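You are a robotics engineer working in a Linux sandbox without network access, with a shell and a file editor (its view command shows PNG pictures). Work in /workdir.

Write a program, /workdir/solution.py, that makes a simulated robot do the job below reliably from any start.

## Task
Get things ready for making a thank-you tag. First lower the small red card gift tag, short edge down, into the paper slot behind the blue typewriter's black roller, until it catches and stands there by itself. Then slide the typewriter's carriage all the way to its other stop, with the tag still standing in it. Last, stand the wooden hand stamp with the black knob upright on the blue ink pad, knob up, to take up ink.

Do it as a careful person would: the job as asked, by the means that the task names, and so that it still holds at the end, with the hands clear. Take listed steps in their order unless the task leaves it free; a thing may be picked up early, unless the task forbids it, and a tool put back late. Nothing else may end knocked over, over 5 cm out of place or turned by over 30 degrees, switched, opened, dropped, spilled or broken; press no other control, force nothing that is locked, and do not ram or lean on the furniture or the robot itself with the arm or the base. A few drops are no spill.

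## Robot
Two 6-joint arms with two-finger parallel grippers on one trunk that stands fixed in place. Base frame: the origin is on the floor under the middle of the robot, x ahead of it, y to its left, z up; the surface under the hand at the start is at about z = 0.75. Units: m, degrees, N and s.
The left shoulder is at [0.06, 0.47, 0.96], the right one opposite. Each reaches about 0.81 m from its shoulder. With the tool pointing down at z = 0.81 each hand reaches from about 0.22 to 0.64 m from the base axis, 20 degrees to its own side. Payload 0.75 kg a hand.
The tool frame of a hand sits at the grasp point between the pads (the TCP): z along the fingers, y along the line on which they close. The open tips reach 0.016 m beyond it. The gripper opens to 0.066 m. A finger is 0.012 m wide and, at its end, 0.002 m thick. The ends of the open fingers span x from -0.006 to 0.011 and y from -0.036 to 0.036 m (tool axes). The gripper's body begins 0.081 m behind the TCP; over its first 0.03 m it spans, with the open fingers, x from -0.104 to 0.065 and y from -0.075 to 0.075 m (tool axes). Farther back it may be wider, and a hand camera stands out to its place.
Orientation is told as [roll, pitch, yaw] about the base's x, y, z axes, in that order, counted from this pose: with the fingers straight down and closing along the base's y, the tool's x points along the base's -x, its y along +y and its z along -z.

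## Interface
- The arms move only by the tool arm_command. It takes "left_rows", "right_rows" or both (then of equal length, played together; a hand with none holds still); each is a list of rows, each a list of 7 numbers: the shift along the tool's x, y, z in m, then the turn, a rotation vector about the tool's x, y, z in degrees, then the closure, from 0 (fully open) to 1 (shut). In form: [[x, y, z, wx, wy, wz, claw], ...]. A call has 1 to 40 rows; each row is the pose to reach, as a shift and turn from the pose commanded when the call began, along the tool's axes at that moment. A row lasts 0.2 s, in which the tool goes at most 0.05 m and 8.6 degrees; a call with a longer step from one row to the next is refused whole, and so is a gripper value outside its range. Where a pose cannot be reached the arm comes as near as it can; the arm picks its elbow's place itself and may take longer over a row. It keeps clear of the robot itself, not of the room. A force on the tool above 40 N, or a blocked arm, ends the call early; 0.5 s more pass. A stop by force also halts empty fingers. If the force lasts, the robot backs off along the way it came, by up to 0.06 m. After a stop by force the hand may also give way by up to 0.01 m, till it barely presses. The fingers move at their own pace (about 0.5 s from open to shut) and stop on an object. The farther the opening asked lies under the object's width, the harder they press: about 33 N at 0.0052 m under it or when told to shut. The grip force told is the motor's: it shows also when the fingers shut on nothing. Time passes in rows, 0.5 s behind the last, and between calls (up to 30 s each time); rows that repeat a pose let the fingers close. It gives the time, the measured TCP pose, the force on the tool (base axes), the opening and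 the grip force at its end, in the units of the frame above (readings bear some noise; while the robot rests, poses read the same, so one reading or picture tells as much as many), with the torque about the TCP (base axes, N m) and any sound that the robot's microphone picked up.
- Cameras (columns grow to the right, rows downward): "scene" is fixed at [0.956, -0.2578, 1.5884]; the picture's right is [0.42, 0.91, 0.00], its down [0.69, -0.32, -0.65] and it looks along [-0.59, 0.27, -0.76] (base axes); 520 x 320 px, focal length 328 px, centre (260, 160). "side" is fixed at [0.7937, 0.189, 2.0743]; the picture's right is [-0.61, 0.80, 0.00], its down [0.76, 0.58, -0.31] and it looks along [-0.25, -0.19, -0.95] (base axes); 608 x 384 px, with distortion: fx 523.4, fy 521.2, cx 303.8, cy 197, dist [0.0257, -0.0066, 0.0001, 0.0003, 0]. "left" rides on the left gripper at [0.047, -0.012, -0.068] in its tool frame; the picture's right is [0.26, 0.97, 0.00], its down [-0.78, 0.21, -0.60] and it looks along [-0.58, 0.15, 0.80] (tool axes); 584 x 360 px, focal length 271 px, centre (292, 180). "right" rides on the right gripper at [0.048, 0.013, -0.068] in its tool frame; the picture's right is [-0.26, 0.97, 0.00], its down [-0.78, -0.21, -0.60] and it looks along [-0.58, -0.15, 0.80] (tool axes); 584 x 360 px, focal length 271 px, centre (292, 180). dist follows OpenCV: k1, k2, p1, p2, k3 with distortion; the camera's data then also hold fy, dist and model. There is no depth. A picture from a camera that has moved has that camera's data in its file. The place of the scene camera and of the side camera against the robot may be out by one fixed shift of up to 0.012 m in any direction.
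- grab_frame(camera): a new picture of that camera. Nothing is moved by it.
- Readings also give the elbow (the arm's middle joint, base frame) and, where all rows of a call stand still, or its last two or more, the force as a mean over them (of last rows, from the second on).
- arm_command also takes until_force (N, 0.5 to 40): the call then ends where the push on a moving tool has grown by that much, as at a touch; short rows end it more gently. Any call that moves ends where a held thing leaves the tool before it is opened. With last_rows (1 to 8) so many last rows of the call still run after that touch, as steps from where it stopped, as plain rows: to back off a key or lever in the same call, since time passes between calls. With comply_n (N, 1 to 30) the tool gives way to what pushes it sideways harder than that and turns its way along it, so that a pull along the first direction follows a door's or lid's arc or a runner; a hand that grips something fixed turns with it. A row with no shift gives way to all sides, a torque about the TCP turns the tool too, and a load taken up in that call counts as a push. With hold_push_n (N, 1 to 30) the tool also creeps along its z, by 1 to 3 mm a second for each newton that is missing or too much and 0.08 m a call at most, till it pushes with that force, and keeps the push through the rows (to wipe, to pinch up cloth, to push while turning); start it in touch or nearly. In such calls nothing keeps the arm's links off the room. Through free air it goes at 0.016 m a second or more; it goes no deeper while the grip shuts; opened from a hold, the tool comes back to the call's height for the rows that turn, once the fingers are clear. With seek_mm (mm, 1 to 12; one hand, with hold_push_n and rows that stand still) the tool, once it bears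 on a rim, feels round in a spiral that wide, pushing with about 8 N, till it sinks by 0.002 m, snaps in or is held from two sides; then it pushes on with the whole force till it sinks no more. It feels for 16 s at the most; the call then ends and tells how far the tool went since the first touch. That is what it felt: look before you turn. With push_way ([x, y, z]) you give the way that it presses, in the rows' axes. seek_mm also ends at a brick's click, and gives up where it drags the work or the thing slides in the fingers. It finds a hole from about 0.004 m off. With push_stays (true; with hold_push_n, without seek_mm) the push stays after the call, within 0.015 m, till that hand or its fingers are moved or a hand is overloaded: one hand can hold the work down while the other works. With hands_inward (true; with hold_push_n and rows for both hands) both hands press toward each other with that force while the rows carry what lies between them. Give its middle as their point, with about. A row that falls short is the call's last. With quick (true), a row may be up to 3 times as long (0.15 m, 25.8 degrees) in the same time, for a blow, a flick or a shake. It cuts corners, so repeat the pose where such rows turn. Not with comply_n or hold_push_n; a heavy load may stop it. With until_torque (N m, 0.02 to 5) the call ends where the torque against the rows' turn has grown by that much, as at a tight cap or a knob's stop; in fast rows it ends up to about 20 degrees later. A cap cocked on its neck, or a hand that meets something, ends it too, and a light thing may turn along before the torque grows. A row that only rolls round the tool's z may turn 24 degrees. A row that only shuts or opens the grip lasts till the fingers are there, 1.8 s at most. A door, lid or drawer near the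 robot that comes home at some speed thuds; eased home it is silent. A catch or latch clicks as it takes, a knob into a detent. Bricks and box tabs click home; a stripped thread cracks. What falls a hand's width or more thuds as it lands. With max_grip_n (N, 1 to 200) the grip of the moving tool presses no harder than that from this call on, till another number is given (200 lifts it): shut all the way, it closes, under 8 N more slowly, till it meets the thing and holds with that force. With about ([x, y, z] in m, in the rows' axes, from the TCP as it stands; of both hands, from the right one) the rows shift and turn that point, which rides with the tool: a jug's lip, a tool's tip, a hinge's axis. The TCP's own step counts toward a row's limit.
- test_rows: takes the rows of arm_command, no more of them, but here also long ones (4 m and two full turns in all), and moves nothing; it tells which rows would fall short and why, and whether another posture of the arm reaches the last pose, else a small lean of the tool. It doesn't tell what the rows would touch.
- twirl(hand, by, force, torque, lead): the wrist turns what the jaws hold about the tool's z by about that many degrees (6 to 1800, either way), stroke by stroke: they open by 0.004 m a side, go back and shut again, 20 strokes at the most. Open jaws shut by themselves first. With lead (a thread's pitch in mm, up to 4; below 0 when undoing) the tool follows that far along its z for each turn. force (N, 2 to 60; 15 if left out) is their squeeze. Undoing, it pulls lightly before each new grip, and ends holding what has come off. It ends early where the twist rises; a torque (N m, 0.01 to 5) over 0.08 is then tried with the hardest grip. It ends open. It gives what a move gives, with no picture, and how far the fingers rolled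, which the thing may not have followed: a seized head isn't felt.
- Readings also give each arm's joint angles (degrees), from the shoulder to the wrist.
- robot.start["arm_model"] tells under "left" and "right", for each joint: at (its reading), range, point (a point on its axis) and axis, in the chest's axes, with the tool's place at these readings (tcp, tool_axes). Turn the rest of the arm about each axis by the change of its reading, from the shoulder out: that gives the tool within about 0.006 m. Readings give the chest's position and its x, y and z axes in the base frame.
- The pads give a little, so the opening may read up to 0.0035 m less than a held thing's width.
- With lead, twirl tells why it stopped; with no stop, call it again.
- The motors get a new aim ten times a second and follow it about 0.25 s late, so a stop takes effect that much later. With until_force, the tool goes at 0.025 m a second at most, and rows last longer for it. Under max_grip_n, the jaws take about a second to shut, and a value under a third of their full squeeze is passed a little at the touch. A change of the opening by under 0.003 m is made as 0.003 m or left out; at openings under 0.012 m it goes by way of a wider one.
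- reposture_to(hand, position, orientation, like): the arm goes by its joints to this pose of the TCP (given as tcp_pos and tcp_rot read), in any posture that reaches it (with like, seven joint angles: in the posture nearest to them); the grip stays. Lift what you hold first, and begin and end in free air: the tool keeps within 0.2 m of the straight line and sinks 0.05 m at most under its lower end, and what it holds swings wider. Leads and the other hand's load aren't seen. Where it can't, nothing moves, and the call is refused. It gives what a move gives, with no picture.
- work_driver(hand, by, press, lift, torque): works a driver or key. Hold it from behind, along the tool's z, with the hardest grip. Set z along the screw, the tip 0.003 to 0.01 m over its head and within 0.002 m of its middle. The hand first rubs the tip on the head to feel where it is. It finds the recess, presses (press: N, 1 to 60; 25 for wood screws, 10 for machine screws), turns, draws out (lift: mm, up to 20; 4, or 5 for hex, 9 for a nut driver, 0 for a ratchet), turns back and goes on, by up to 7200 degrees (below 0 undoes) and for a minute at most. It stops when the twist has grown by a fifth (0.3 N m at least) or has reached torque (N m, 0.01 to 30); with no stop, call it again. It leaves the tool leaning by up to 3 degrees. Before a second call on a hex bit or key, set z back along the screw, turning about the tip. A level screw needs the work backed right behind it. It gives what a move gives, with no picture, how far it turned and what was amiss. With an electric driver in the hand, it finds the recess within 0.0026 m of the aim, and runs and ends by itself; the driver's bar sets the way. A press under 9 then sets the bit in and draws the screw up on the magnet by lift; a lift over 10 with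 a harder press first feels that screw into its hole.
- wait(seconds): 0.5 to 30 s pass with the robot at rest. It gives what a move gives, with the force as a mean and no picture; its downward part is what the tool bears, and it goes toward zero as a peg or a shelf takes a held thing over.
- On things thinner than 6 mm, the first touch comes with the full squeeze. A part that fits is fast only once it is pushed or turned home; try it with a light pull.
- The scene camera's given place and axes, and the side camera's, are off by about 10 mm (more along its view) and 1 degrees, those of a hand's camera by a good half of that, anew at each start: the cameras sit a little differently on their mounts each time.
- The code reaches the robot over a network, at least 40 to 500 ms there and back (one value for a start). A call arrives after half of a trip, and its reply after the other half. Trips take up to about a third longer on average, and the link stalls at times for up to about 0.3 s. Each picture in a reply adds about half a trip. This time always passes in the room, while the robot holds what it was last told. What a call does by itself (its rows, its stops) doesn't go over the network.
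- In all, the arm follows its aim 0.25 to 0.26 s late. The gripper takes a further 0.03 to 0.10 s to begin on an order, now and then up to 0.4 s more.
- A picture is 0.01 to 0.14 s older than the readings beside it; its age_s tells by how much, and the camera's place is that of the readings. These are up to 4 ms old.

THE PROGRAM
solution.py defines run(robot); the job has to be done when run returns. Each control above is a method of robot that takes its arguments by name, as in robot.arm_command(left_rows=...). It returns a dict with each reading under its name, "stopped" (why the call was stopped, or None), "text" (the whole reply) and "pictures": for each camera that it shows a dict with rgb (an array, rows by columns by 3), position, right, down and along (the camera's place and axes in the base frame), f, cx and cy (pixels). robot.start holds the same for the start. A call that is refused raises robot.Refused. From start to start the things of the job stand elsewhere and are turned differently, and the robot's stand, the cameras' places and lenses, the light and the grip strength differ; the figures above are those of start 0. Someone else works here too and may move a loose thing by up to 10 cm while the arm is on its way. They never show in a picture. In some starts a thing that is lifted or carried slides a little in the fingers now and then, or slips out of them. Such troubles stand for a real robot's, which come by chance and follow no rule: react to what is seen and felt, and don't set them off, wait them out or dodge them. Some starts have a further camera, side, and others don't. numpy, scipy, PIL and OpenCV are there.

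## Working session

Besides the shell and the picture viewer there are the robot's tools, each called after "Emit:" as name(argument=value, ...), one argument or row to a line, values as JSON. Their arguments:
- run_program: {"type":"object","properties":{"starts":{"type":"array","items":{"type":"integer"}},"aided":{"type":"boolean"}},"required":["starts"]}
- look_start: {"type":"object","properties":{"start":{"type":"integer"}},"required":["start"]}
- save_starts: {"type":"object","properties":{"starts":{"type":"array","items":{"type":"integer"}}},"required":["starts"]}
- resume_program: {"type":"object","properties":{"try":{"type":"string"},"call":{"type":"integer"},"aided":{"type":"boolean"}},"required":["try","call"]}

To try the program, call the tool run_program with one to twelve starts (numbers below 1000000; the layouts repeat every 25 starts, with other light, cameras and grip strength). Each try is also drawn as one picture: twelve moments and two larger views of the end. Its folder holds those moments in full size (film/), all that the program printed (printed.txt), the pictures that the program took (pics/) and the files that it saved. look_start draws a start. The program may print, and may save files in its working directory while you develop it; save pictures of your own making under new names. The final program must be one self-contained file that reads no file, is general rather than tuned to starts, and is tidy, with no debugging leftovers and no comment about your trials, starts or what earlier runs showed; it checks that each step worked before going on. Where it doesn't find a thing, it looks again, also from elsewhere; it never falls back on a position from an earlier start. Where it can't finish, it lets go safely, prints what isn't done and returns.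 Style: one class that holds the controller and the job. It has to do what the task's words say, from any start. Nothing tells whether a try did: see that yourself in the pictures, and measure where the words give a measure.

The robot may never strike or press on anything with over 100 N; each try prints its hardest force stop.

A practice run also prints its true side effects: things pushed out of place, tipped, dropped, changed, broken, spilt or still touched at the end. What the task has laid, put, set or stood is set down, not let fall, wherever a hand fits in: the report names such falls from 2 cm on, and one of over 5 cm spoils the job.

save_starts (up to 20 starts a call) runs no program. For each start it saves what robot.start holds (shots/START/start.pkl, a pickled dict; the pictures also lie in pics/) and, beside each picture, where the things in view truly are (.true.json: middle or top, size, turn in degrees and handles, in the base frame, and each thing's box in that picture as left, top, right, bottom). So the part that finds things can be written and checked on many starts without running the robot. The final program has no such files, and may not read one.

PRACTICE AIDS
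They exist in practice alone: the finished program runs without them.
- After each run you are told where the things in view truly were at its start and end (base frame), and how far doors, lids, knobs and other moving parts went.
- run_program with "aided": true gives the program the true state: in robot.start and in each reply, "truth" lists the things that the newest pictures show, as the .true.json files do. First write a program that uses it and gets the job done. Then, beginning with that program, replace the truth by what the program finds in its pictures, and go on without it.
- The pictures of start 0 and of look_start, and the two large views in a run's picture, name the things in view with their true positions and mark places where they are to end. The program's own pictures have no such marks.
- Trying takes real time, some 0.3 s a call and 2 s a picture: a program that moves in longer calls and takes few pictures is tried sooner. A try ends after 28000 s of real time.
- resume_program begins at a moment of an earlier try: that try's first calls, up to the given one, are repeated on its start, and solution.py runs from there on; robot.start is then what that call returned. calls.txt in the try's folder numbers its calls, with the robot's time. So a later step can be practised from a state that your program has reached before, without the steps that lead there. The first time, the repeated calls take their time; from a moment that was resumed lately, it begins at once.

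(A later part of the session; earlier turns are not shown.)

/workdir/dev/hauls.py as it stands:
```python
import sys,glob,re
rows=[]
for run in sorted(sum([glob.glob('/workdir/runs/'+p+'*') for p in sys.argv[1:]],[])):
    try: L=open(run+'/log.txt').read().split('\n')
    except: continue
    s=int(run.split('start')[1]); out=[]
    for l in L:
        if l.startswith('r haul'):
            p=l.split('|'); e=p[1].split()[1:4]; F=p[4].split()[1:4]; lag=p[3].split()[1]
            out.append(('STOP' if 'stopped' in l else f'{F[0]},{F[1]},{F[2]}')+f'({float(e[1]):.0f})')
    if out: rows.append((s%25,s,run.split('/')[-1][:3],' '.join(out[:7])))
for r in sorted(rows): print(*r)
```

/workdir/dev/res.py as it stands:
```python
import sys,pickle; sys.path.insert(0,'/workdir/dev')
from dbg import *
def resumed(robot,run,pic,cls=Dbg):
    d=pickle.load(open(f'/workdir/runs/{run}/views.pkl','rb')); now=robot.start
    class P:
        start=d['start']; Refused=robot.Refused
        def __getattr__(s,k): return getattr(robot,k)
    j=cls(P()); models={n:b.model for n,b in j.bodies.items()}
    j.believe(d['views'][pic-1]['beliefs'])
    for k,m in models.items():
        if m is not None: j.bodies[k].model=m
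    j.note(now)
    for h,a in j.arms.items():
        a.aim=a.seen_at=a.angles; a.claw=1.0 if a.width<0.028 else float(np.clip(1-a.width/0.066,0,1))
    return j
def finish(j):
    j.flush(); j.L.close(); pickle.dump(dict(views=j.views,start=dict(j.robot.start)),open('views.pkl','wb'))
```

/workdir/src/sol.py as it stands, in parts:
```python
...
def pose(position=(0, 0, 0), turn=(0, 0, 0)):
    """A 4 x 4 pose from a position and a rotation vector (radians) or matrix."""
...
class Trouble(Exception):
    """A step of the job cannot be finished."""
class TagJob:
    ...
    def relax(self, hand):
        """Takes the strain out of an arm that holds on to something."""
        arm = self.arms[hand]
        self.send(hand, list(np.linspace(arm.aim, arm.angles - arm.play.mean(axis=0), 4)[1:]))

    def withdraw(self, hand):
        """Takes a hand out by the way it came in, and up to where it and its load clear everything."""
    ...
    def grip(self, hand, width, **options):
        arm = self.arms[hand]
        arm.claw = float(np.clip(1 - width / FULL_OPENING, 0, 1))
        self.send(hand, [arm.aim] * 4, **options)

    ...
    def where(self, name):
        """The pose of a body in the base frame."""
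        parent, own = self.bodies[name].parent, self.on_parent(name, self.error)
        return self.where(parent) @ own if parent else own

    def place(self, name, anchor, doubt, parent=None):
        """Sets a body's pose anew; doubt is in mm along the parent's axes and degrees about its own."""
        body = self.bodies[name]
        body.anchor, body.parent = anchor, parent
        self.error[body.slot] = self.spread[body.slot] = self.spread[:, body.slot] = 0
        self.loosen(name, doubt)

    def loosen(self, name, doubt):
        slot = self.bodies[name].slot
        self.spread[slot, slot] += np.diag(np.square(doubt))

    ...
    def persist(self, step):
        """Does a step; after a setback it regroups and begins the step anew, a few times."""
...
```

Emit:
run_program(
  starts=[50,59,60,61,62,63,64,68],
)

```text
start 50: the program ran to its end; ended at 240 s after 128 calls; force stops 1, the hardest at 40 N; side effects: none; picture: runs/046_start50/film.png
truly, at the start (base frame, m): gift tag middle [0.58, -0.33, 0.819], turned -90.0 degrees; typewriter paper slot top [0.536, -0.05, 0.833], turned -90.0 degrees; typewriter carriage middle [0.519, -0.048, 0.846], slid to 0.0 (shut 0.0, open 0.09); thanks stamp middle [0.274, 0.17, 0.784], turned 156.0 degrees; blue ink pad middle [0.665, 0.217, 0.757], turned 18.0 degrees; digit 8 key middle [0.378, -0.095, 0.819], slid to -0.0 (shut 0.0, open 0.009); digit 9 key middle [0.378, -0.117, 0.819], slid to -0.0 (shut 0.0, open 0.009); digit 7 key middle [0.378, -0.072, 0.819], slid to -0.0 (shut 0.0, open 0.009); letter i key middle [0.357, -0.106, 0.81], slid to -0.0 (shut 0.0, open 0.009); digit 0 key middle [0.378, -0.14, 0.819], slid to -0.0 (shut 0.0, open 0.009); letter u key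 middle [0.357, -0.084, 0.81], slid to -0.0 (shut 0.0, open 0.009); letter o key middle [0.357, -0.129, 0.81], slid to -0.0 (shut 0.0, open 0.009); digit 6 key middle [0.378, -0.05, 0.819], slid to -0.0 (shut 0.0, open 0.009); letter y key middle [0.357, -0.061, 0.81], slid to -0.0 (shut 0.0, open 0.009); letter p key middle [0.357, -0.151, 0.81], slid to -0.0 (shut 0.0, open 0.009); letter j key middle [0.336, -0.095, 0.801], slid to -0.0 (shut 0.0, open 0.009)
truly, at the end (base frame, m): gift tag middle [0.533, 0.036, 0.883], turned -90.0 degrees; typewriter paper slot top [0.536, 0.04, 0.833], turned -90.0 degrees; typewriter carriage middle [0.519, 0.042, 0.846], slid to 0.0899 (shut 0.0, open 0.09); thanks stamp middle [0.663, 0.215, 0.799], turned 33.0 degrees; blue ink pad middle [0.665, 0.217, 0.757], turned 18.0 degrees; gum arabic pot middle [0.58, -0.33, 0.784], turned -90.0 degrees; letter p key middle [0.357, -0.151, 0.81], slid to -0.0 (shut 0.0, open 0.009); digit 0 key middle [0.378, -0.14, 0.819], slid to -0.0 (shut 0.0, open 0.009); letter l key middle [0.336, -0.14, 0.801], slid to -0.0 (shut 0.0, open 0.009); letter o key middle [0.357, -0.129, 0.81], slid to -0.0 (shut 0.0, open 0.009); digit 9 key middle [0.378, -0.117, 0.819], slid to -0.0 (shut 0.0, open 0.009); letter k key middle [0.336, -0.117, 0.801], slid to -0.0 (shut 0.0, open 0.009); letter i key middle [0.357, -0.106, 0.81], slid to -0.0 (shut 0.0, open 0.009); digit 8 key middle [0.378, -0.095, 0.819], slid to -0.0 (shut 0.0, open 0.009); letter m key middle [0.315, -0.106, 0.792], slid to -0.0 (shut 0.0, open 0.009); letter j key middle [0.336, -0.095, 0.801], slid to -0.0 (shut 0.0, open 0.009)
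truly, parts that move: typewriter carriage slides from 0 (shut) to 90 (open) mm: 0 at the start, 0 to 90 on the way, 89.9 at the end; digit 8 key slides from 0 (shut) to 9 (open) mm: -0 at the start, -0 to -0 on the way, -0 at the end; digit 9 key slides from 0 (shut) to 9 (open) mm: -0 at the start, -0 to -0 on the way, -0 at the end; digit 7 key slides from 0 (shut) to 9 (open) mm: -0 at the start, -0 to -0 on the way, -0 at the end; letter i key slides from 0 (shut) to 9 (open) mm: -0 at the start, -0 to -0 on the way, -0 at the end; digit 0 key slides from 0 (shut) to 9 (open) mm: -0 at the start, -0 to -0 on the way, -0 at the end; letter u key slides from 0 (shut) to 9 (open) mm: -0 at the start, -0 to -0 on the way, -0 at the end; letter o key slides from 0 (shut) to 9 (open) mm: -0 at the start, -0 to -0 on the way, -0 at the end
The job is done.

start 59: the program ran to its end; ended at 185 s after 128 calls; force stops 0; side effects: none; picture: runs/046_start59/film.png
truly, at the start (base frame, m): gift tag middle [0.53, -0.33, 0.819], turned -90.0 degrees; typewriter paper slot top [0.486, -0.05, 0.833], turned -90.0 degrees; typewriter carriage middle [0.469, -0.048, 0.846], slid to 0.0 (shut 0.0, open 0.09); thanks stamp middle [0.382, 0.171, 0.784], turned -120.0 degrees; blue ink pad middle [0.577, 0.358, 0.757], turned 115.0 degrees; digit 7 key middle [0.328, -0.073, 0.819], slid to -0.0 (shut 0.0, open 0.009); digit 6 key middle [0.328, -0.05, 0.819], slid to -0.0 (shut 0.0, open 0.009); digit 8 key middle [0.328, -0.095, 0.819], slid to -0.0 (shut 0.0, open 0.009); digit 5 key middle [0.328, -0.028, 0.819], slid to -0.0 (shut 0.0, open 0.009); digit 9 key middle [0.328, -0.118, 0.819], slid to -0.0 (shut 0.0, open 0.009); letter y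 key middle [0.307, -0.061, 0.81], slid to -0.0 (shut 0.0, open 0.009); letter u key middle [0.307, -0.084, 0.81], slid to -0.0 (shut 0.0, open 0.009); digit 4 key middle [0.328, -0.005, 0.819], slid to -0.0 (shut 0.0, open 0.009); letter t key middle [0.307, -0.039, 0.81], slid to -0.0 (shut 0.0, open 0.009); letter i key middle [0.307, -0.106, 0.81], slid to -0.0 (shut 0.0, open 0.009); digit 0 key middle [0.328, -0.14, 0.819], slid to -0.0 (shut 0.0, open 0.009)
truly, at the end (base frame, m): gift tag middle [0.484, 0.037, 0.883], turned -90.0 degrees; typewriter paper slot top [0.486, 0.04, 0.833], turned -90.0 degrees; typewriter carriage middle [0.469, 0.042, 0.846], slid to 0.09 (shut 0.0, open 0.09); thanks stamp middle [0.579, 0.355, 0.799], turned -65.0 degrees; blue ink pad middle [0.577, 0.358, 0.757], turned 115.0 degrees; gum arabic pot middle [0.53, -0.33, 0.784], turned -90.0 degrees; letter p key middle [0.307, -0.151, 0.81], slid to -0.0 (shut 0.0, open 0.009); digit 0 key middle [0.328, -0.14, 0.819], slid to -0.0 (shut 0.0, open 0.009); letter o key middle [0.307, -0.129, 0.81], slid to -0.0 (shut 0.0, open 0.009); letter l key middle [0.286, -0.14, 0.801], slid to -0.0 (shut 0.0, open 0.009); digit 9 key middle [0.328, -0.118, 0.819], slid to -0.0 (shut 0.0, open 0.009); letter k key middle [0.286, -0.118, 0.801], slid to -0.0 (shut 0.0, open 0.009); letter i key middle [0.307, -0.106, 0.81], slid to -0.0 (shut 0.0, open 0.009); digit 8 key middle [0.328, -0.095, 0.819], slid to -0.0 (shut 0.0, open 0.009); letter j key middle [0.286, -0.095, 0.801], slid to -0.0 (shut 0.0, open 0.009); letter u key middle [0.307, -0.084, 0.81], slid to -0.0 (shut 0.0, open 0.009)
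truly, parts that move: typewriter carriage slides from 0 (shut) to 90 (open) mm: 0 at the start, 0 to 90 on the way, 90 at the end; digit 7 key slides from 0 (shut) to 9 (open) mm: -0 at the start, -0 to -0 on the way, -0 at the end; digit 6 key slides from 0 (shut) to 9 (open) mm: -0 at the start, -0 to -0 on the way, -0 at the end; digit 8 key slides from 0 (shut) to 9 (open) mm: -0 at the start, -0 to -0 on the way, -0 at the end; digit 5 key slides from 0 (shut) to 9 (open) mm: -0 at the start, -0 to -0 on the way, -0 at the end; digit 9 key slides from 0 (shut) to 9 (open) mm: -0 at the start, -0 to -0 on the way, -0 at the end; letter y key slides from 0 (shut) to 9 (open) mm: -0 at the start, -0 to -0 on the way, -0 at the end; letter u key slides from 0 (shut) to 9 (open) mm: -0 at the start, -0 to -0 on the way, -0 at the end
The job is done.

start 60: the program ran to its end; ended at 233 s after 140 calls; force stops 2, the hardest at 40 N; side effects: none; picture: runs/046_start60/film.png
truly, at the start (base frame, m): gift tag middle [0.53, -0.33, 0.819], turned -90.0 degrees; typewriter paper slot top [0.486, -0.05, 0.833], turned -90.0 degrees; typewriter carriage middle [0.469, -0.048, 0.846], slid to 0.0 (shut 0.0, open 0.09); thanks stamp middle [0.288, 0.222, 0.784], turned 63.0 degrees; blue ink pad middle [0.551, 0.187, 0.757], turned -136.0 degrees; digit 8 key middle [0.328, -0.095, 0.819], slid to -0.0 (shut 0.0, open 0.009); digit 9 key middle [0.328, -0.117, 0.819], slid to -0.0 (shut 0.0, open 0.009); digit 7 key middle [0.328, -0.072, 0.819], slid to -0.0 (shut 0.0, open 0.009); digit 0 key middle [0.328, -0.14, 0.819], slid to -0.0 (shut 0.0, open 0.009); digit 6 key middle [0.328, -0.05, 0.819], slid to -0.0 (shut 0.0, open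 0.009); letter i key middle [0.307, -0.106, 0.81], slid to -0.0 (shut 0.0, open 0.009); letter u key middle [0.307, -0.084, 0.81], slid to -0.0 (shut 0.0, open 0.009); letter o key middle [0.307, -0.129, 0.81], slid to -0.0 (shut 0.0, open 0.009); digit 5 key middle [0.328, -0.027, 0.819], slid to -0.0 (shut 0.0, open 0.009); letter y key middle [0.307, -0.061, 0.81], slid to -0.0 (shut 0.0, open 0.009); letter p key middle [0.307, -0.151, 0.81], slid to -0.0 (shut 0.0, open 0.009)
truly, at the end (base frame, m): gift tag middle [0.489, 0.037, 0.883], turned -90.0 degrees; typewriter paper slot top [0.486, 0.04, 0.833], turned -90.0 degrees; typewriter carriage middle [0.469, 0.042, 0.846], slid to 0.0899 (shut 0.0, open 0.09); thanks stamp middle [0.561, 0.197, 0.799], turned 89.0 degrees; blue ink pad middle [0.552, 0.187, 0.757], turned -136.0 degrees; gum arabic pot middle [0.53, -0.33, 0.784], turned -90.0 degrees; letter p key middle [0.307, -0.151, 0.81], slid to -0.0 (shut 0.0, open 0.009); digit 0 key middle [0.328, -0.14, 0.819], slid to -0.0 (shut 0.0, open 0.009); letter o key middle [0.307, -0.129, 0.81], slid to -0.0 (shut 0.0, open 0.009); digit 9 key middle [0.328, -0.117, 0.819], slid to -0.0 (shut 0.0, open 0.009); letter l key middle [0.286, -0.14, 0.801], slid to -0.0 (shut 0.0, open 0.009); letter i key middle [0.307, -0.106, 0.81], slid to -0.0 (shut 0.0, open 0.009); letter k key middle [0.286, -0.117, 0.801], slid to -0.0 (shut 0.0, open 0.009); digit 8 key middle [0.328, -0.095, 0.819], slid to -0.0 (shut 0.0, open 0.009); letter j key middle [0.286, -0.095, 0.801], slid to -0.0 (shut 0.0, open 0.009); letter u key middle [0.307, -0.084, 0.81], slid to -0.0 (shut 0.0, open 0.009)
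truly, parts that move: typewriter carriage slides from 0 (shut) to 90 (open) mm: 0 at the start, 0 to 90 on the way, 89.9 at the end; digit 8 key slides from 0 (shut) to 9 (open) mm: -0 at the start, -0 to -0 on the way, -0 at the end; digit 9 key slides from 0 (shut) to 9 (open) mm: -0 at the start, -0 to -0 on the way, -0 at the end; digit 7 key slides from 0 (shut) to 9 (open) mm: -0 at the start, -0 to -0 on the way, -0 at the end; digit 0 key slides from 0 (shut) to 9 (open) mm: -0 at the start, -0 to -0 on the way, -0 at the end; digit 6 key slides from 0 (shut) to 9 (open) mm: -0 at the start, -0 to -0 on the way, -0 at the end; letter i key slides from 0 (shut) to 9 (open) mm: -0 at the start, -0 to -0 on the way, -0 at the end; letter u key slides from 0 (shut) to 9 (open) mm: -0 at the start, -0 to -0 on the way, -0 at the end
The job is done.

start 61: the program ran to its end; ended at 227 s after 136 calls; force stops 4, the hardest at 40 N; side effects: none; picture: runs/046_start61/film.png
truly, at the start (base frame, m): gift tag middle [0.53, -0.33, 0.819], turned -90.0 degrees; typewriter paper slot top [0.486, -0.05, 0.833], turned -90.0 degrees; typewriter carriage middle [0.469, -0.048, 0.846], slid to 0.0 (shut 0.0, open 0.09); thanks stamp middle [0.403, 0.376, 0.784], turned 6.0 degrees; blue ink pad middle [0.543, 0.247, 0.757], turned 165.0 degrees; digit 5 key middle [0.328, -0.027, 0.819], slid to -0.0 (shut 0.0, open 0.009); digit 6 key middle [0.328, -0.05, 0.819], slid to -0.0 (shut 0.0, open 0.009); digit 4 key middle [0.328, -0.005, 0.819], slid to -0.0 (shut 0.0, open 0.009); digit 7 key middle [0.328, -0.072, 0.819], slid to -0.0 (shut 0.0, open 0.009); digit 3 key middle [0.328, 0.018, 0.819], slid to -0.0 (shut 0.0, open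 0.009); letter t key middle [0.307, -0.039, 0.81], slid to -0.0 (shut 0.0, open 0.009); letter r key middle [0.307, -0.016, 0.81], slid to -0.0 (shut 0.0, open 0.009); letter y key middle [0.307, -0.061, 0.81], slid to -0.0 (shut 0.0, open 0.009); digit 8 key middle [0.328, -0.095, 0.819], slid to -0.0 (shut 0.0, open 0.009); letter e key middle [0.307, 0.006, 0.81], slid to -0.0 (shut 0.0, open 0.009); letter u key middle [0.307, -0.084, 0.81], slid to -0.0 (shut 0.0, open 0.009)
truly, at the end (base frame, m): gift tag middle [0.489, 0.036, 0.883], turned -90.0 degrees; typewriter paper slot top [0.486, 0.04, 0.833], turned -90.0 degrees; typewriter carriage middle [0.469, 0.042, 0.846], slid to 0.09 (shut 0.0, open 0.09); thanks stamp middle [0.543, 0.248, 0.799], turned 0.0 degrees; blue ink pad middle [0.543, 0.247, 0.757], turned 165.0 degrees; gum arabic pot middle [0.53, -0.33, 0.784], turned -90.0 degrees; letter p key middle [0.308, -0.151, 0.81], slid to -0.0 (shut 0.0, open 0.009); digit 0 key middle [0.329, -0.14, 0.819], slid to -0.0 (shut 0.0, open 0.009); letter o key middle [0.308, -0.129, 0.81], slid to -0.0 (shut 0.0, open 0.009); letter l key middle [0.287, -0.14, 0.801], slid to -0.0 (shut 0.0, open 0.009); digit 9 key middle [0.328, -0.117, 0.819], slid to -0.0 (shut 0.0, open 0.009); letter k key middle [0.286, -0.118, 0.801], slid to -0.0 (shut 0.0, open 0.009); letter i key middle [0.307, -0.106, 0.81], slid to -0.0 (shut 0.0, open 0.009); digit 8 key middle [0.328, -0.095, 0.819], slid to -0.0 (shut 0.0, open 0.009); letter j key middle [0.286, -0.095, 0.801], slid to -0.0 (shut 0.0, open 0.009); letter m key middle [0.265, -0.106, 0.792], slid to -0.0 (shut 0.0, open 0.009)
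truly, parts that move: typewriter carriage slides from 0 (shut) to 90 (open) mm: 0 at the start, 0 to 90 on the way, 90 at the end; digit 5 key slides from 0 (shut) to 9 (open) mm: -0 at the start, -0 to -0 on the way, -0 at the end; digit 6 key slides from 0 (shut) to 9 (open) mm: -0 at the start, -0 to -0 on the way, -0 at the end; digit 4 key slides from 0 (shut) to 9 (open) mm: -0 at the start, -0 to -0 on the way, -0 at the end; digit 7 key slides from 0 (shut) to 9 (open) mm: -0 at the start, -0 to -0 on the way, -0 at the end; digit 3 key slides from 0 (shut) to 9 (open) mm: -0 at the start, -0 to -0 on the way, -0 at the end; letter t key slides from 0 (shut) to 9 (open) mm: -0 at the start, -0 to -0 on the way, -0 at the end; letter r key slides from 0 (shut) to 9 (open) mm: -0 at the start, -0 to -0 on the way, -0 at the end
The job is done.

start 62: the program ran to its end; ended at 241 s after 135 calls; force stops 0; side effects: none; picture: runs/046_start62/film.png
truly, at the start (base frame, m): gift tag middle [0.53, -0.33, 0.819], turned -90.0 degrees; typewriter paper slot top [0.486, -0.05, 0.833], turned -90.0 degrees; typewriter carriage middle [0.469, -0.048, 0.846], slid to 0.0 (shut 0.0, open 0.09); thanks stamp middle [0.23, 0.145, 0.784], turned 160.0 degrees; blue ink pad middle [0.586, 0.348, 0.757], turned -96.0 degrees; digit 7 key middle [0.328, -0.072, 0.819], slid to -0.0 (shut 0.0, open 0.009); digit 8 key middle [0.328, -0.095, 0.819], slid to -0.0 (shut 0.0, open 0.009); digit 6 key middle [0.328, -0.05, 0.819], slid to -0.0 (shut 0.0, open 0.009); digit 9 key middle [0.328, -0.117, 0.819], slid to -0.0 (shut 0.0, open 0.009); digit 5 key middle [0.328, -0.027, 0.819], slid to -0.0 (shut 0.0, open 0.009); digit 0 key middle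 [0.328, -0.14, 0.819], slid to -0.0 (shut 0.0, open 0.009); digit 4 key middle [0.328, -0.005, 0.819], slid to -0.0 (shut 0.0, open 0.009); letter u key middle [0.307, -0.084, 0.81], slid to -0.0 (shut 0.0, open 0.009); letter y key middle [0.307, -0.061, 0.81], slid to -0.0 (shut 0.0, open 0.009); letter i key middle [0.307, -0.106, 0.81], slid to -0.0 (shut 0.0, open 0.009); letter t key middle [0.307, -0.039, 0.81], slid to -0.0 (shut 0.0, open 0.009)
truly, at the end (base frame, m): gift tag middle [0.489, 0.032, 0.883], turned -90.0 degrees; typewriter paper slot top [0.486, 0.04, 0.833], turned -90.0 degrees; typewriter carriage middle [0.469, 0.042, 0.846], slid to 0.09 (shut 0.0, open 0.09); thanks stamp middle [0.588, 0.346, 0.799], turned -112.0 degrees; blue ink pad middle [0.586, 0.348, 0.757], turned -97.0 degrees; gum arabic pot middle [0.53, -0.33, 0.784], turned -90.0 degrees; letter p key middle [0.307, -0.151, 0.81], slid to -0.0 (shut 0.0, open 0.009); digit 0 key middle [0.328, -0.14, 0.819], slid to -0.0 (shut 0.0, open 0.009); letter o key middle [0.307, -0.129, 0.81], slid to -0.0 (shut 0.0, open 0.009); letter l key middle [0.286, -0.14, 0.801], slid to -0.0 (shut 0.0, open 0.009); digit 9 key middle [0.328, -0.117, 0.819], slid to -0.0 (shut 0.0, open 0.009); letter k key middle [0.286, -0.117, 0.801], slid to -0.0 (shut 0.0, open 0.009); letter i key middle [0.307, -0.106, 0.81], slid to -0.0 (shut 0.0, open 0.009); digit 8 key middle [0.328, -0.095, 0.819], slid to -0.0 (shut 0.0, open 0.009); letter j key middle [0.286, -0.095, 0.801], slid to -0.0 (shut 0.0, open 0.009); letter m key middle [0.265, -0.106, 0.792], slid to -0.0 (shut 0.0, open 0.009)
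truly, parts that move: typewriter carriage slides from 0 (shut) to 90 (open) mm: 0 at the start, 0 to 90 on the way, 90 at the end; digit 7 key slides from 0 (shut) to 9 (open) mm: -0 at the start, -0 to -0 on the way, -0 at the end; digit 8 key slides from 0 (shut) to 9 (open) mm: -0 at the start, -0 to -0 on the way, -0 at the end; digit 6 key slides from 0 (shut) to 9 (open) mm: -0 at the start, -0 to -0 on the way, -0 at the end; digit 9 key slides from 0 (shut) to 9 (open) mm: -0 at the start, -0 to -0 on the way, -0 at the end; digit 5 key slides from 0 (shut) to 9 (open) mm: -0 at the start, -0 to -0 on the way, -0 at the end; digit 0 key slides from 0 (shut) to 9 (open) mm: -0 at the start, -0 to -0 on the way, -0 at the end; digit 4 key slides from 0 (shut) to 9 (open) mm: -0 at the start, -0 to -0 on the way, -0 at the end
The job is done.

start 63: the program ran to its end; ended at 211 s after 131 calls; force stops 1, the hardest at 40 N; side effects: none; picture: runs/046_start63/film.png
truly, at the start (base frame, m): gift tag middle [0.53, -0.28, 0.819], turned -90.0 degrees; typewriter paper slot top [0.486, 0.0, 0.833], turned -90.0 degrees; typewriter carriage middle [0.469, 0.002, 0.846], slid to 0.0 (shut 0.0, open 0.09); thanks stamp middle [0.369, 0.344, 0.784], turned 33.0 degrees; blue ink pad middle [0.467, 0.42, 0.757], turned 83.0 degrees; digit 9 key middle [0.328, -0.068, 0.819], slid to -0.0 (shut 0.0, open 0.009); digit 8 key middle [0.328, -0.045, 0.819], slid to -0.0 (shut 0.0, open 0.009); digit 0 key middle [0.328, -0.09, 0.819], slid to -0.0 (shut 0.0, open 0.009); digit 7 key middle [0.328, -0.023, 0.819], slid to -0.0 (shut 0.0, open 0.009); letter i key middle [0.307, -0.056, 0.81], slid to -0.0 (shut 0.0, open 0.009);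 letter p key middle [0.307, -0.101, 0.81], slid to -0.0 (shut 0.0, open 0.009); digit 4 key middle [0.328, 0.045, 0.819], slid to -0.0 (shut 0.0, open 0.009); digit 3 key middle [0.328, 0.067, 0.819], slid to -0.0 (shut 0.0, open 0.009); typewriter middle [0.365, 0.0, 0.796], turned -90.0 degrees; digit 2 key middle [0.328, 0.09, 0.819], slid to -0.0 (shut 0.0, open 0.009); letter w key middle [0.307, 0.079, 0.81], slid to -0.0 (shut 0.0, open 0.009)
truly, at the end (base frame, m): gift tag middle [0.484, 0.088, 0.883], turned -90.0 degrees; typewriter paper slot top [0.486, 0.09, 0.833], turned -90.0 degrees; typewriter carriage middle [0.469, 0.092, 0.846], slid to 0.09 (shut 0.0, open 0.09); thanks stamp middle [0.469, 0.421, 0.799], turned 67.0 degrees; blue ink pad middle [0.467, 0.42, 0.757], turned 83.0 degrees; gum arabic pot middle [0.53, -0.28, 0.784], turned -90.0 degrees; digit 1 key middle [0.328, 0.112, 0.819], slid to -0.0 (shut 0.0, open 0.009); letter p key middle [0.307, -0.101, 0.81], slid to -0.0 (shut 0.0, open 0.009); digit 0 key middle [0.328, -0.09, 0.819], slid to -0.0 (shut 0.0, open 0.009); letter q key middle [0.307, 0.101, 0.81], slid to -0.0 (shut 0.0, open 0.009); digit 2 key middle [0.328, 0.09, 0.819], slid to -0.0 (shut 0.0, open 0.009); letter l key middle [0.286, -0.09, 0.801], slid to -0.0 (shut 0.0, open 0.009); letter o key middle [0.307, -0.079, 0.81], slid to -0.0 (shut 0.0, open 0.009); letter a key middle [0.286, 0.09, 0.801], slid to -0.0 (shut 0.0, open 0.009); digit 9 key middle [0.328, -0.068, 0.819], slid to -0.0 (shut 0.0, open 0.009); letter w key middle [0.307, 0.079, 0.81], slid to -0.0 (shut 0.0, open 0.009)
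truly, parts that move: typewriter carriage slides from 0 (shut) to 90 (open) mm: 0 at the start, 0 to 90 on the way, 90 at the end; digit 9 key slides from 0 (shut) to 9 (open) mm: -0 at the start, -0 to -0 on the way, -0 at the end; digit 8 key slides from 0 (shut) to 9 (open) mm: -0 at the start, -0 to -0 on the way, -0 at the end; digit 0 key slides from 0 (shut) to 9 (open) mm: -0 at the start, -0 to -0 on the way, -0 at the end; digit 7 key slides from 0 (shut) to 9 (open) mm: -0 at the start, -0 to -0 on the way, -0 at the end; letter i key slides from 0 (shut) to 9 (open) mm: -0 at the start, -0 to -0 on the way, -0 at the end; letter p key slides from 0 (shut) to 9 (open) mm: -0 at the start, -0 to -0 on the way, -0 at the end; digit 4 key slides from 0 (shut) to 9 (open) mm: -0 at the start, -0 to -0 on the way, -0 at the end
The job is done.

start 64: the program ran to its end; ended at 223 s after 128 calls; force stops 0; side effects: none; picture: runs/046_start64/film.png
truly, at the start (base frame, m): gift tag middle [0.53, -0.33, 0.819], turned -90.0 degrees; typewriter paper slot top [0.486, -0.05, 0.833], turned -90.0 degrees; typewriter carriage middle [0.469, -0.048, 0.846], slid to 0.0 (shut 0.0, open 0.09); thanks stamp middle [0.348, 0.216, 0.784], turned 166.0 degrees; blue ink pad middle [0.468, 0.322, 0.757], turned -93.0 degrees; digit 6 key middle [0.328, -0.05, 0.819], slid to -0.0 (shut 0.0, open 0.009); digit 7 key middle [0.328, -0.073, 0.819], slid to -0.0 (shut 0.0, open 0.009); digit 5 key middle [0.328, -0.028, 0.819], slid to -0.0 (shut 0.0, open 0.009); digit 8 key middle [0.328, -0.095, 0.819], slid to -0.0 (shut 0.0, open 0.009); digit 4 key middle [0.328, -0.005, 0.819], slid to -0.0 (shut 0.0, open 0.009); letter y key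 middle [0.307, -0.061, 0.81], slid to -0.0 (shut 0.0, open 0.009); letter t key middle [0.307, -0.039, 0.81], slid to -0.0 (shut 0.0, open 0.009); letter u key middle [0.307, -0.084, 0.81], slid to -0.0 (shut 0.0, open 0.009); letter r key middle [0.307, -0.016, 0.81], slid to -0.0 (shut 0.0, open 0.009); digit 9 key middle [0.328, -0.118, 0.819], slid to -0.0 (shut 0.0, open 0.009); digit 3 key middle [0.328, 0.017, 0.819], slid to -0.0 (shut 0.0, open 0.009)
truly, at the end (base frame, m): gift tag middle [0.484, 0.034, 0.883], turned -90.0 degrees; typewriter paper slot top [0.486, 0.04, 0.833], turned -90.0 degrees; typewriter carriage middle [0.469, 0.042, 0.846], slid to 0.09 (shut 0.0, open 0.09); thanks stamp middle [0.469, 0.323, 0.799], turned -108.0 degrees; blue ink pad middle [0.468, 0.322, 0.757], turned -93.0 degrees; gum arabic pot middle [0.53, -0.33, 0.784], turned -90.0 degrees; letter p key middle [0.307, -0.151, 0.81], slid to -0.0 (shut 0.0, open 0.009); digit 0 key middle [0.328, -0.14, 0.819], slid to -0.0 (shut 0.0, open 0.009); letter o key middle [0.307, -0.129, 0.81], slid to -0.0 (shut 0.0, open 0.009); digit 9 key middle [0.328, -0.118, 0.819], slid to -0.0 (shut 0.0, open 0.009); letter l key middle [0.286, -0.14, 0.801], slid to -0.0 (shut 0.0, open 0.009); letter i key middle [0.307, -0.106, 0.81], slid to -0.0 (shut 0.0, open 0.009); letter k key middle [0.286, -0.118, 0.801], slid to -0.0 (shut 0.0, open 0.009); digit 8 key middle [0.328, -0.095, 0.819], slid to -0.0 (shut 0.0, open 0.009); letter j key middle [0.286, -0.095, 0.801], slid to -0.0 (shut 0.0, open 0.009); letter u key middle [0.307, -0.084, 0.81], slid to -0.0 (shut 0.0, open 0.009)
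truly, parts that move: typewriter carriage slides from 0 (shut) to 90 (open) mm: 0 at the start, 0 to 90 on the way, 90 at the end; digit 6 key slides from 0 (shut) to 9 (open) mm: -0 at the start, -0 to -0 on the way, -0 at the end; digit 7 key slides from 0 (shut) to 9 (open) mm: -0 at the start, -0 to -0 on the way, -0 at the end; digit 5 key slides from 0 (shut) to 9 (open) mm: -0 at the start, -0 to -0 on the way, -0 at the end; digit 8 key slides from 0 (shut) to 9 (open) mm: -0 at the start, -0 to -0 on the way, -0 at the end; digit 4 key slides from 0 (shut) to 9 (open) mm: -0 at the start, -0 to -0 on the way, -0 at the end; letter y key slides from 0 (shut) to 9 (open) mm: -0 at the start, -0 to -0 on the way, -0 at the end; letter t key slides from 0 (shut) to 9 (open) mm: -0 at the start, -0 to -0 on the way, -0 at the end
The job is done.

start 68: the program ran to its end; ended at 217 s after 133 calls; force stops 1, the hardest at 40 N; side effects: none; picture: runs/046_start68/film.png
truly, at the start (base frame, m): gift tag middle [0.58, -0.33, 0.819], turned -90.0 degrees; typewriter paper slot top [0.536, -0.05, 0.833], turned -90.0 degrees; typewriter carriage middle [0.519, -0.048, 0.846], slid to 0.0 (shut 0.0, open 0.09); thanks stamp middle [0.265, 0.32, 0.784], turned 28.0 degrees; blue ink pad middle [0.634, 0.372, 0.757], turned -144.0 degrees; digit 8 key middle [0.378, -0.095, 0.819], slid to -0.0 (shut 0.0, open 0.009); digit 9 key middle [0.378, -0.117, 0.819], slid to -0.0 (shut 0.0, open 0.009); digit 7 key middle [0.378, -0.072, 0.819], slid to -0.0 (shut 0.0, open 0.009); digit 0 key middle [0.378, -0.14, 0.819], slid to -0.0 (shut 0.0, open 0.009); digit 6 key middle [0.378, -0.05, 0.819], slid to -0.0 (shut 0.0, open 0.009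); letter i key middle [0.357, -0.106, 0.81], slid to -0.0 (shut 0.0, open 0.009); letter u key middle [0.357, -0.084, 0.81], slid to -0.0 (shut 0.0, open 0.009); letter o key middle [0.357, -0.129, 0.81], slid to -0.0 (shut 0.0, open 0.009); letter y key middle [0.357, -0.061, 0.81], slid to -0.0 (shut 0.0, open 0.009); letter p key middle [0.357, -0.151, 0.81], slid to -0.0 (shut 0.0, open 0.009); digit 5 key middle [0.378, -0.027, 0.819], slid to -0.0 (shut 0.0, open 0.009)
truly, at the end (base frame, m): gift tag middle [0.535, 0.036, 0.883], turned -90.0 degrees; typewriter paper slot top [0.536, 0.04, 0.833], turned -90.0 degrees; typewriter carriage middle [0.519, 0.042, 0.846], slid to 0.09 (shut 0.0, open 0.09); thanks stamp middle [0.635, 0.372, 0.799], turned -159.0 degrees; blue ink pad middle [0.635, 0.372, 0.757], turned -144.0 degrees; gum arabic pot middle [0.58, -0.33, 0.784], turned -90.0 degrees; letter p key middle [0.357, -0.151, 0.81], slid to -0.0 (shut 0.0, open 0.009); digit 0 key middle [0.378, -0.14, 0.819], slid to -0.0 (shut 0.0, open 0.009); letter l key middle [0.336, -0.14, 0.801], slid to -0.0 (shut 0.0, open 0.009); letter o key middle [0.357, -0.129, 0.81], slid to -0.0 (shut 0.0, open 0.009); digit 9 key middle [0.378, -0.117, 0.819], slid to -0.0 (shut 0.0, open 0.009); letter k key middle [0.336, -0.117, 0.801], slid to -0.0 (shut 0.0, open 0.009); letter i key middle [0.357, -0.106, 0.81], slid to -0.0 (shut 0.0, open 0.009); digit 8 key middle [0.378, -0.095, 0.819], slid to -0.0 (shut 0.0, open 0.009); letter m key middle [0.315, -0.106, 0.792], slid to -0.0 (shut 0.0, open 0.009); letter j key middle [0.336, -0.095, 0.801], slid to -0.0 (shut 0.0, open 0.009)
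truly, parts that move: typewriter carriage slides from 0 (shut) to 90 (open) mm: 0 at the start, 0 to 90 on the way, 90 at the end; digit 8 key slides from 0 (shut) to 9 (open) mm: -0 at the start, -0 to -0 on the way, -0 at the end; digit 9 key slides from 0 (shut) to 9 (open) mm: -0 at the start, -0 to -0 on the way, -0 at the end; digit 7 key slides from 0 (shut) to 9 (open) mm: -0 at the start, -0 to -0 on the way, -0 at the end; digit 0 key slides from 0 (shut) to 9 (open) mm: -0 at the start, -0 to -0 on the way, -0 at the end; digit 6 key slides from 0 (shut) to 9 (open) mm: -0 at the start, -0 to -0 on the way, -0 at the end; letter i key slides from 0 (shut) to 9 (open) mm: -0 at the start, -0 to -0 on the way, -0 at the end; letter u key slides from 0 (shut) to 9 (open) mm: -0 at the start, -0 to -0 on the way, -0 at the end
The job is done.
```

```bash
cd /workdir && python3 dev/hauls.py 046; cat > dev/x_rest.py <<'E'
from res import *
def go(robot,run,pic,steps,prep=None):
    j=resumed(robot,run,pic)
    try:
        if prep: prep(j)
        for s in steps: j.persist(getattr(j,s))
        print('finished')
    except Exception as e: traceback.print_exc()
    finally: finish(j)
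E
cat > solution.py <<'E'
import sys; sys.path.insert(0,'/workdir/dev')
import x_rest
def run(robot): x_rest.go(robot,'030_start50',31,['slide_carriage'])
E
grep -n 'PIC 3[0-4]\|r haul\|r grip' runs/030_start50/log.txt | cut -c1-170 | head -20; sed -n 62,76p runs/030_start50/calls.txt | tr '\n' ';'
```

```text
0 50 046 -2,-20,8(-7) -6,-22,8(-6) -3,-20,9(-5) 6,-17,9(-5) STOP(-7)
9 59 046 -2,-11,2(3) 1,-11,3(2) -2,-11,3(2) 3,-13,6(1) 5,-17,10(-3)
10 60 046 0,-12,2(2) 1,-11,2(2) 3,-10,3(2) -1,-15,7(-1) STOP(-4) STOP(-7)
11 61 046 STOP(-18) -7,-20,1(-7) -7,-19,1(-5) -5,-18,1(-6) STOP(-9) STOP(-9) STOP(-11)
12 62 046 3,-10,2(2) 4,-9,3(3) 5,-9,2(2) 0,-14,3(0) -4,-20,7(-2)
13 63 046 8,-8,3(1) 5,-9,3(1) 10,-8,4(1) 10,-7,6(-0) 1,-13,6(-2) STOP(-5)
14 64 046 -5,-17,4(-3) 0,-13,3(-1) 5,-12,6(-2) 2,-15,9(-1) -0,-19,10(-4)
18 68 046 12,-7,2(6) 8,-8,2(4) 2,-10,3(4) 1,-15,7(0) STOP(-3)
46:r grip 0.032 0.032 0.1 F    12    -3   -10 
57:r grip 0 0.001 32.7 F    -7    -0     9 
123:r grip 0.03 0.0304 0.0 F     2     1     0 
142:PIC 30 left inked seek
150:r grip 0.045 0.0454 0.1 F    16     3    -0 
151:PIC 31 right push_carriage
155:PIC 32 right push_carriage
159:r grip 0 0.0254 20.2 F     0    -2     5 
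161:r haul   514  -177   853 | e   0.1 -26.5  -0.6 1.0 | q    17    32    95    54    46    67 | lag  0.00  0.00  0.00  0.00  0.00  0.00 | F    -0     2    -1 M -0.18 -0.
162:r haul   514  -171   853 | e  -0.1  -4.9  -0.5 1.4 | q    21    33    93    54    43    70 | lag -3.04 -0.02  0.73 -2.28 -0.70  1.01 | F   -12   -22     1 M -0.48 -0.
164:r haul   514  -144   853 | e  -0.1  -4.6  -0.7 1.3 | q    24    35    89    53    43    74 | lag  0.00  0.00  0.00  0.00  0.00  0.00 | F    -1    -1     0 M -0.14 -0.
166:r haul   514  -117   853 | e  -0.3 -30.8  -0.7 1.8 | q    24    35    89    52    43    75 | lag  0.00  0.00  0.00  0.00  0.00  0.00 | F     6     3     1 M -0.19 -0.
168:r haul   514  -116   853 | e  -0.2 -31.6  -0.3 2.4 | q    24    35    88    50    43    77 | lag  0.00  0.00  0.00  0.00  0.00  0.00 | F     0     1     1 M -0.20 -0.
170:r haul   514  -115   853 | e -12.6 -17.5  -8.6 4.1 | q    26    36    88    50    43    77 | lag  0.00  0.00  0.00  0.00  0.00  0.00 | F     0     2     1 M -0.19 -0.
172:r haul   514  -113   853 | e -12.5 -18.5  -8.7 4.7 | q    26    36    88    49    43    78 | lag  0.00  0.00  0.00  0.00  0.00  0.00 | F     6     2     3 M -0.16 -0.
174:r haul   514  -113   853 | e -12.7 -17.3  -8.6 4.7 | q    27    36    88    49    43    78 | lag  0.00  0.00  0.00  0.00  0.00  0.00 | F     3     1     0 M -0.23 -0.
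176:r haul   514  -113   853 | e -12.5 -16.1  -8.6 4.9 | q    27    36    87    48    43    78 | lag  0.00  0.00  0.00  0.00  0.00  0.00 | F     5     2     2 M -0.20 -0.
178:r haul   514  -113   853 | e -12.6 -11.8  -8.7 4.8 | q    27    37    87    49    43    78 | lag  0.00  0.00  0.00  0.00  0.00  0.00 | F     1     1     1 M -0.20 -0.
180:r haul   514  -113   853 | e -12.9 -10.8  -8.5 4.8 | q    27    37    87    48    43    79 | lag  0.00  0.00  0.00  0.00  0.00  0.00 | F     6     1     2 M -0.15 -0.
182:r haul   514  -113   853 | e -12.9 -10.6  -8.5 5.0 | q    27    37    87    48    43    79 | lag  0.00  0.00  0.00  0.00  0.00  0.00 | F     4     2     2 M -0.20 -0.
62 111.8 s grab_frame;63 115.5 s reposture_to;64 115.8 s grab_frame;65 118.5 s reposture_to;66 118.7 s grab_frame;67 140.4 s reposture_to;68 141.9 s arm_command;69 142.1 s grab_frame;70 147.6 s arm_command;71 147.8 s grab_frame;72 153.8 s arm_command;73 156.2 s arm_command;74 158.3 s arm_command;75 162.5 s arm_command;76 165.6 s arm_command;
```

Emit:
resume_program(
  try="030_start50",
  call=66,
)

```text
start 50: the program ran to its end; ended at 168 s after 20 calls; force stops 1, the hardest at 40 N; side effects: none; picture: runs/047_start50/film.png
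truly, at the start (base frame, m): gift tag middle [0.58, -0.33, 0.819], turned -90.0 degrees; typewriter paper slot top [0.536, -0.05, 0.833], turned -90.0 degrees; typewriter carriage middle [0.519, -0.048, 0.846], slid to 0.0 (shut 0.0, open 0.09); thanks stamp middle [0.274, 0.17, 0.784], turned 156.0 degrees; blue ink pad middle [0.665, 0.217, 0.757], turned 18.0 degrees; digit 8 key middle [0.378, -0.095, 0.819], slid to -0.0 (shut 0.0, open 0.009); digit 9 key middle [0.378, -0.117, 0.819], slid to -0.0 (shut 0.0, open 0.009); digit 7 key middle [0.378, -0.072, 0.819], slid to -0.0 (shut 0.0, open 0.009); letter i key middle [0.357, -0.106, 0.81], slid to -0.0 (shut 0.0, open 0.009); digit 0 key middle [0.378, -0.14, 0.819], slid to -0.0 (shut 0.0, open 0.009); letter u key middle [0.357, -0.084, 0.81], slid to -0.0 (shut 0.0, open 0.009); letter o key middle [0.357, -0.129, 0.81], slid to -0.0 (shut 0.0, open 0.009); digit 6 key middle [0.378, -0.05, 0.819], slid to -0.0 (shut 0.0, open 0.009); letter y key middle [0.357, -0.061, 0.81], slid to -0.0 (shut 0.0, open 0.009); letter p key middle [0.357, -0.151, 0.81], slid to -0.0 (shut 0.0, open 0.009); letter j key middle [0.336, -0.095, 0.801], slid to -0.0 (shut 0.0, open 0.009)
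truly, at the end (base frame, m): gift tag middle [0.534, 0.035, 0.883], turned -90.0 degrees; typewriter paper slot top [0.536, 0.04, 0.833], turned -90.0 degrees; typewriter carriage middle [0.519, 0.042, 0.846], slid to 0.09 (shut 0.0, open 0.09); thanks stamp middle [0.274, 0.17, 0.784], turned 156.0 degrees; blue ink pad middle [0.665, 0.217, 0.757], turned 18.0 degrees; digit 1 key middle [0.378, 0.063, 0.819], slid to -0.0 (shut 0.0, open 0.009); letter q key middle [0.357, 0.051, 0.81], slid to -0.0 (shut 0.0, open 0.009); letter a key middle [0.336, 0.04, 0.801], slid to -0.0 (shut 0.0, open 0.009); digit 2 key middle [0.378, 0.04, 0.819], slid to -0.0 (shut 0.0, open 0.009); letter z key middle [0.315, 0.029, 0.792], slid to -0.0 (shut 0.0, open 0.009); letter w key middle [0.357, 0.029, 0.81], slid to -0.0 (shut 0.0, open 0.009); letter s key middle [0.336, 0.018, 0.801], slid to -0.0 (shut 0.0, open 0.009); digit 3 key middle [0.378, 0.018, 0.819], slid to -0.0 (shut 0.0, open 0.009); letter x key middle [0.315, 0.006, 0.792], slid to -0.0 (shut 0.0, open 0.009); letter e key middle [0.357, 0.006, 0.81], slid to -0.0 (shut 0.0, open 0.009); letter d key middle [0.336, -0.005, 0.801], slid to -0.0 (shut 0.0, open 0.009)
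truly, parts that move: typewriter carriage slides from 0 (shut) to 90 (open) mm: 0 at the start, 0 to 90 on the way, 90 at the end; digit 8 key slides from 0 (shut) to 9 (open) mm: -0 at the start, -0 to -0 on the way, -0 at the end; digit 9 key slides from 0 (shut) to 9 (open) mm: -0 at the start, -0 to -0 on the way, -0 at the end; digit 7 key slides from 0 (shut) to 9 (open) mm: -0 at the start, -0 to -0 on the way, -0 at the end; letter i key slides from 0 (shut) to 9 (open) mm: -0 at the start, -0 to -0 on the way, -0 at the end; digit 0 key slides from 0 (shut) to 9 (open) mm: -0 at the start, -0 to -0 on the way, -0 at the end; letter u key slides from 0 (shut) to 9 (open) mm: -0 at the start, -0 to -0 on the way, -0 at the end; letter o key slides from 0 (shut) to 9 (open) mm: -0 at the start, -0 to -0 on the way, -0 at the end
finished
```

```bash
cd /workdir && cat solution.py && ls runs | tail -4 && sed -n 72,92p runs/030_start50/calls.txt | tr '\n' ';'; echo; grep -n 'r haul' runs/030_start50/log.txt | sed 's/  */ /g' | sed 's/| lag.*| F/F/; s/M .* t / t /' | cut -c1-130 | head -8; sed -n '/def push_carriage/,/def slide_carriage/p' src/p4_job.py
```

```text
import sys; sys.path.insert(0,'/workdir/dev')
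import x_rest
def run(robot): x_rest.go(robot,'030_start50',31,['slide_carriage'])
046_start63
046_start64
046_start68
047_start50
72 153.8 s arm_command;73 156.2 s arm_command;74 158.3 s arm_command;75 162.5 s arm_command;76 165.6 s arm_command;77 167.8 s arm_command;78 170.1 s arm_command;79 172.9 s arm_command;80 175.1 s arm_command;81 177.5 s arm_command;82 179.9 s arm_command;83 182.4 s arm_command;84 185.0 s arm_command;85 187.3 s arm_command;86 189.9 s arm_command;87 194.0 s arm_command;88 195.6 s arm_command;89 196.9 s arm_command;90 198.7 s arm_command;91 200.2 s arm_command;92 201.1 s arm_command;
161:r haul 514 -177 853 | e 0.1 -26.5 -0.6 1.0 | q 17 32 95 54 46 67 F -0 2 -1  t 158 stopped in row 8 (right hand): the force on 
162:r haul 514 -171 853 | e -0.1 -4.9 -0.5 1.4 | q 21 33 93 54 43 70 F -12 -22 1  t 162 
164:r haul 514 -144 853 | e -0.1 -4.6 -0.7 1.3 | q 24 35 89 53 43 74 F -1 -1 0  t 166 stopped in row 12 (right hand): the force on
166:r haul 514 -117 853 | e -0.3 -30.8 -0.7 1.8 | q 24 35 89 52 43 75 F 6 3 1  t 168 stopped in row 8 (right hand): the force on t
168:r haul 514 -116 853 | e -0.2 -31.6 -0.3 2.4 | q 24 35 88 50 43 77 F 0 1 1  t 170 stopped in row 9 (right hand): the force on t
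170:r haul 514 -115 853 | e -12.6 -17.5 -8.6 4.1 | q 26 36 88 50 43 77 F 0 2 1  t 173 stopped in row 11 (right hand): the force on
172:r haul 514 -113 853 | e -12.5 -18.5 -8.7 4.7 | q 26 36 88 49 43 78 F 6 2 3  t 175 stopped in row 8 (right hand): the force on 
174:r haul 514 -113 853 | e -12.7 -17.3 -8.6 4.7 | q 27 36 88 49 43 78 F 3 1 0  t 178 stopped in row 9 (right hand): the force on 
    def push_carriage(self):
        """Pushes the carriage along until it goes no farther or the hand leaves the line of its rail, and lets go."""
        arm, start, along = self.arms["right"], self.where("right"), self.where("typewriter")[:3, 1]
        first = travel = self.travel()
        lag, stalls, astray = 0, 0, arm.width < 0.018
        while not astray and stalls < np.clip(1000 * (TRAVEL - travel) + 2, 1, 5):
            aim = travel + lag + np.clip(TRAVEL + 0.002 - travel, 0.003, 0.024)
            moved = self.haul("right", pose((aim - first) * along) @ start, CARRIAGE_PUSH * along)
            shift = (self.where("right") - start)[:3, 3]
            last, travel = travel, first + shift @ along
            astray = np.linalg.norm(np.cross(shift, along)) > 0.006 or travel > TRAVEL + 0.012 or arm.width < 0.018
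            stalls = stalls + 1 if travel - last < (0.0007 if moved else 0.0015) else 0
            lag = np.clip(aim - travel, 0, 0.012)
        self.relax("right")
        self.grip("right", 0.035, max_grip_n=200)
        doubt = 15 if astray else 3
        self.place("carriage", pose((0, min(travel, TRAVEL), 0)), (0.5, doubt, 0.7, 0, 0, 0), "typewriter")
        self.loosen("typewriter", (doubt, doubt, 0, 0, 0, doubt / 5))
        arm.way_in = pose((0, -0.02, 0.05)) @ self.where("right")
        self.withdraw("right")
        if astray:
            raise Trouble("the hand has left the line of the carriage")
        self.watch_typewriter("right")

    def slide_carriage(self):
```

```bash
cd /workdir && cat > dev/x_shift.py <<'E'
from res import *
class X(Dbg):
    first=True
    def slide_carriage(self):
        if not self.first: return super().slide_carriage()
        self.first=False; arm=self.arms['right']; travel=0.072; doubt=15
        self.relax("right")
        self.grip("right", 0.035, max_grip_n=200)
        self.place("carriage", pose((0, min(travel, TRAVEL), 0)), (0.5, doubt, 0.7, 0, 0, 0), "typewriter")
        self.loosen("typewriter", (doubt, doubt, 0, 0, 0, doubt / 5))
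        arm.way_in = pose((0, -0.02, 0.05)) @ self.where("right")
        self.withdraw("right")
        raise Trouble("the hand has left the line of the carriage")
def go(robot):
    j=resumed(robot,'030_start50',32,X)
    try:
        for s in ('slide_carriage','ink_stamp','slide_carriage'): j.persist(getattr(j,s))
        print('finished')
    except Exception as e: traceback.print_exc()
    finally: finish(j)
E
cat > solution.py <<'E'
import sys; sys.path.insert(0,'/workdir/dev')
import x_shift
def run(robot): x_shift.go(robot)
E
```

```text
(no output)
```

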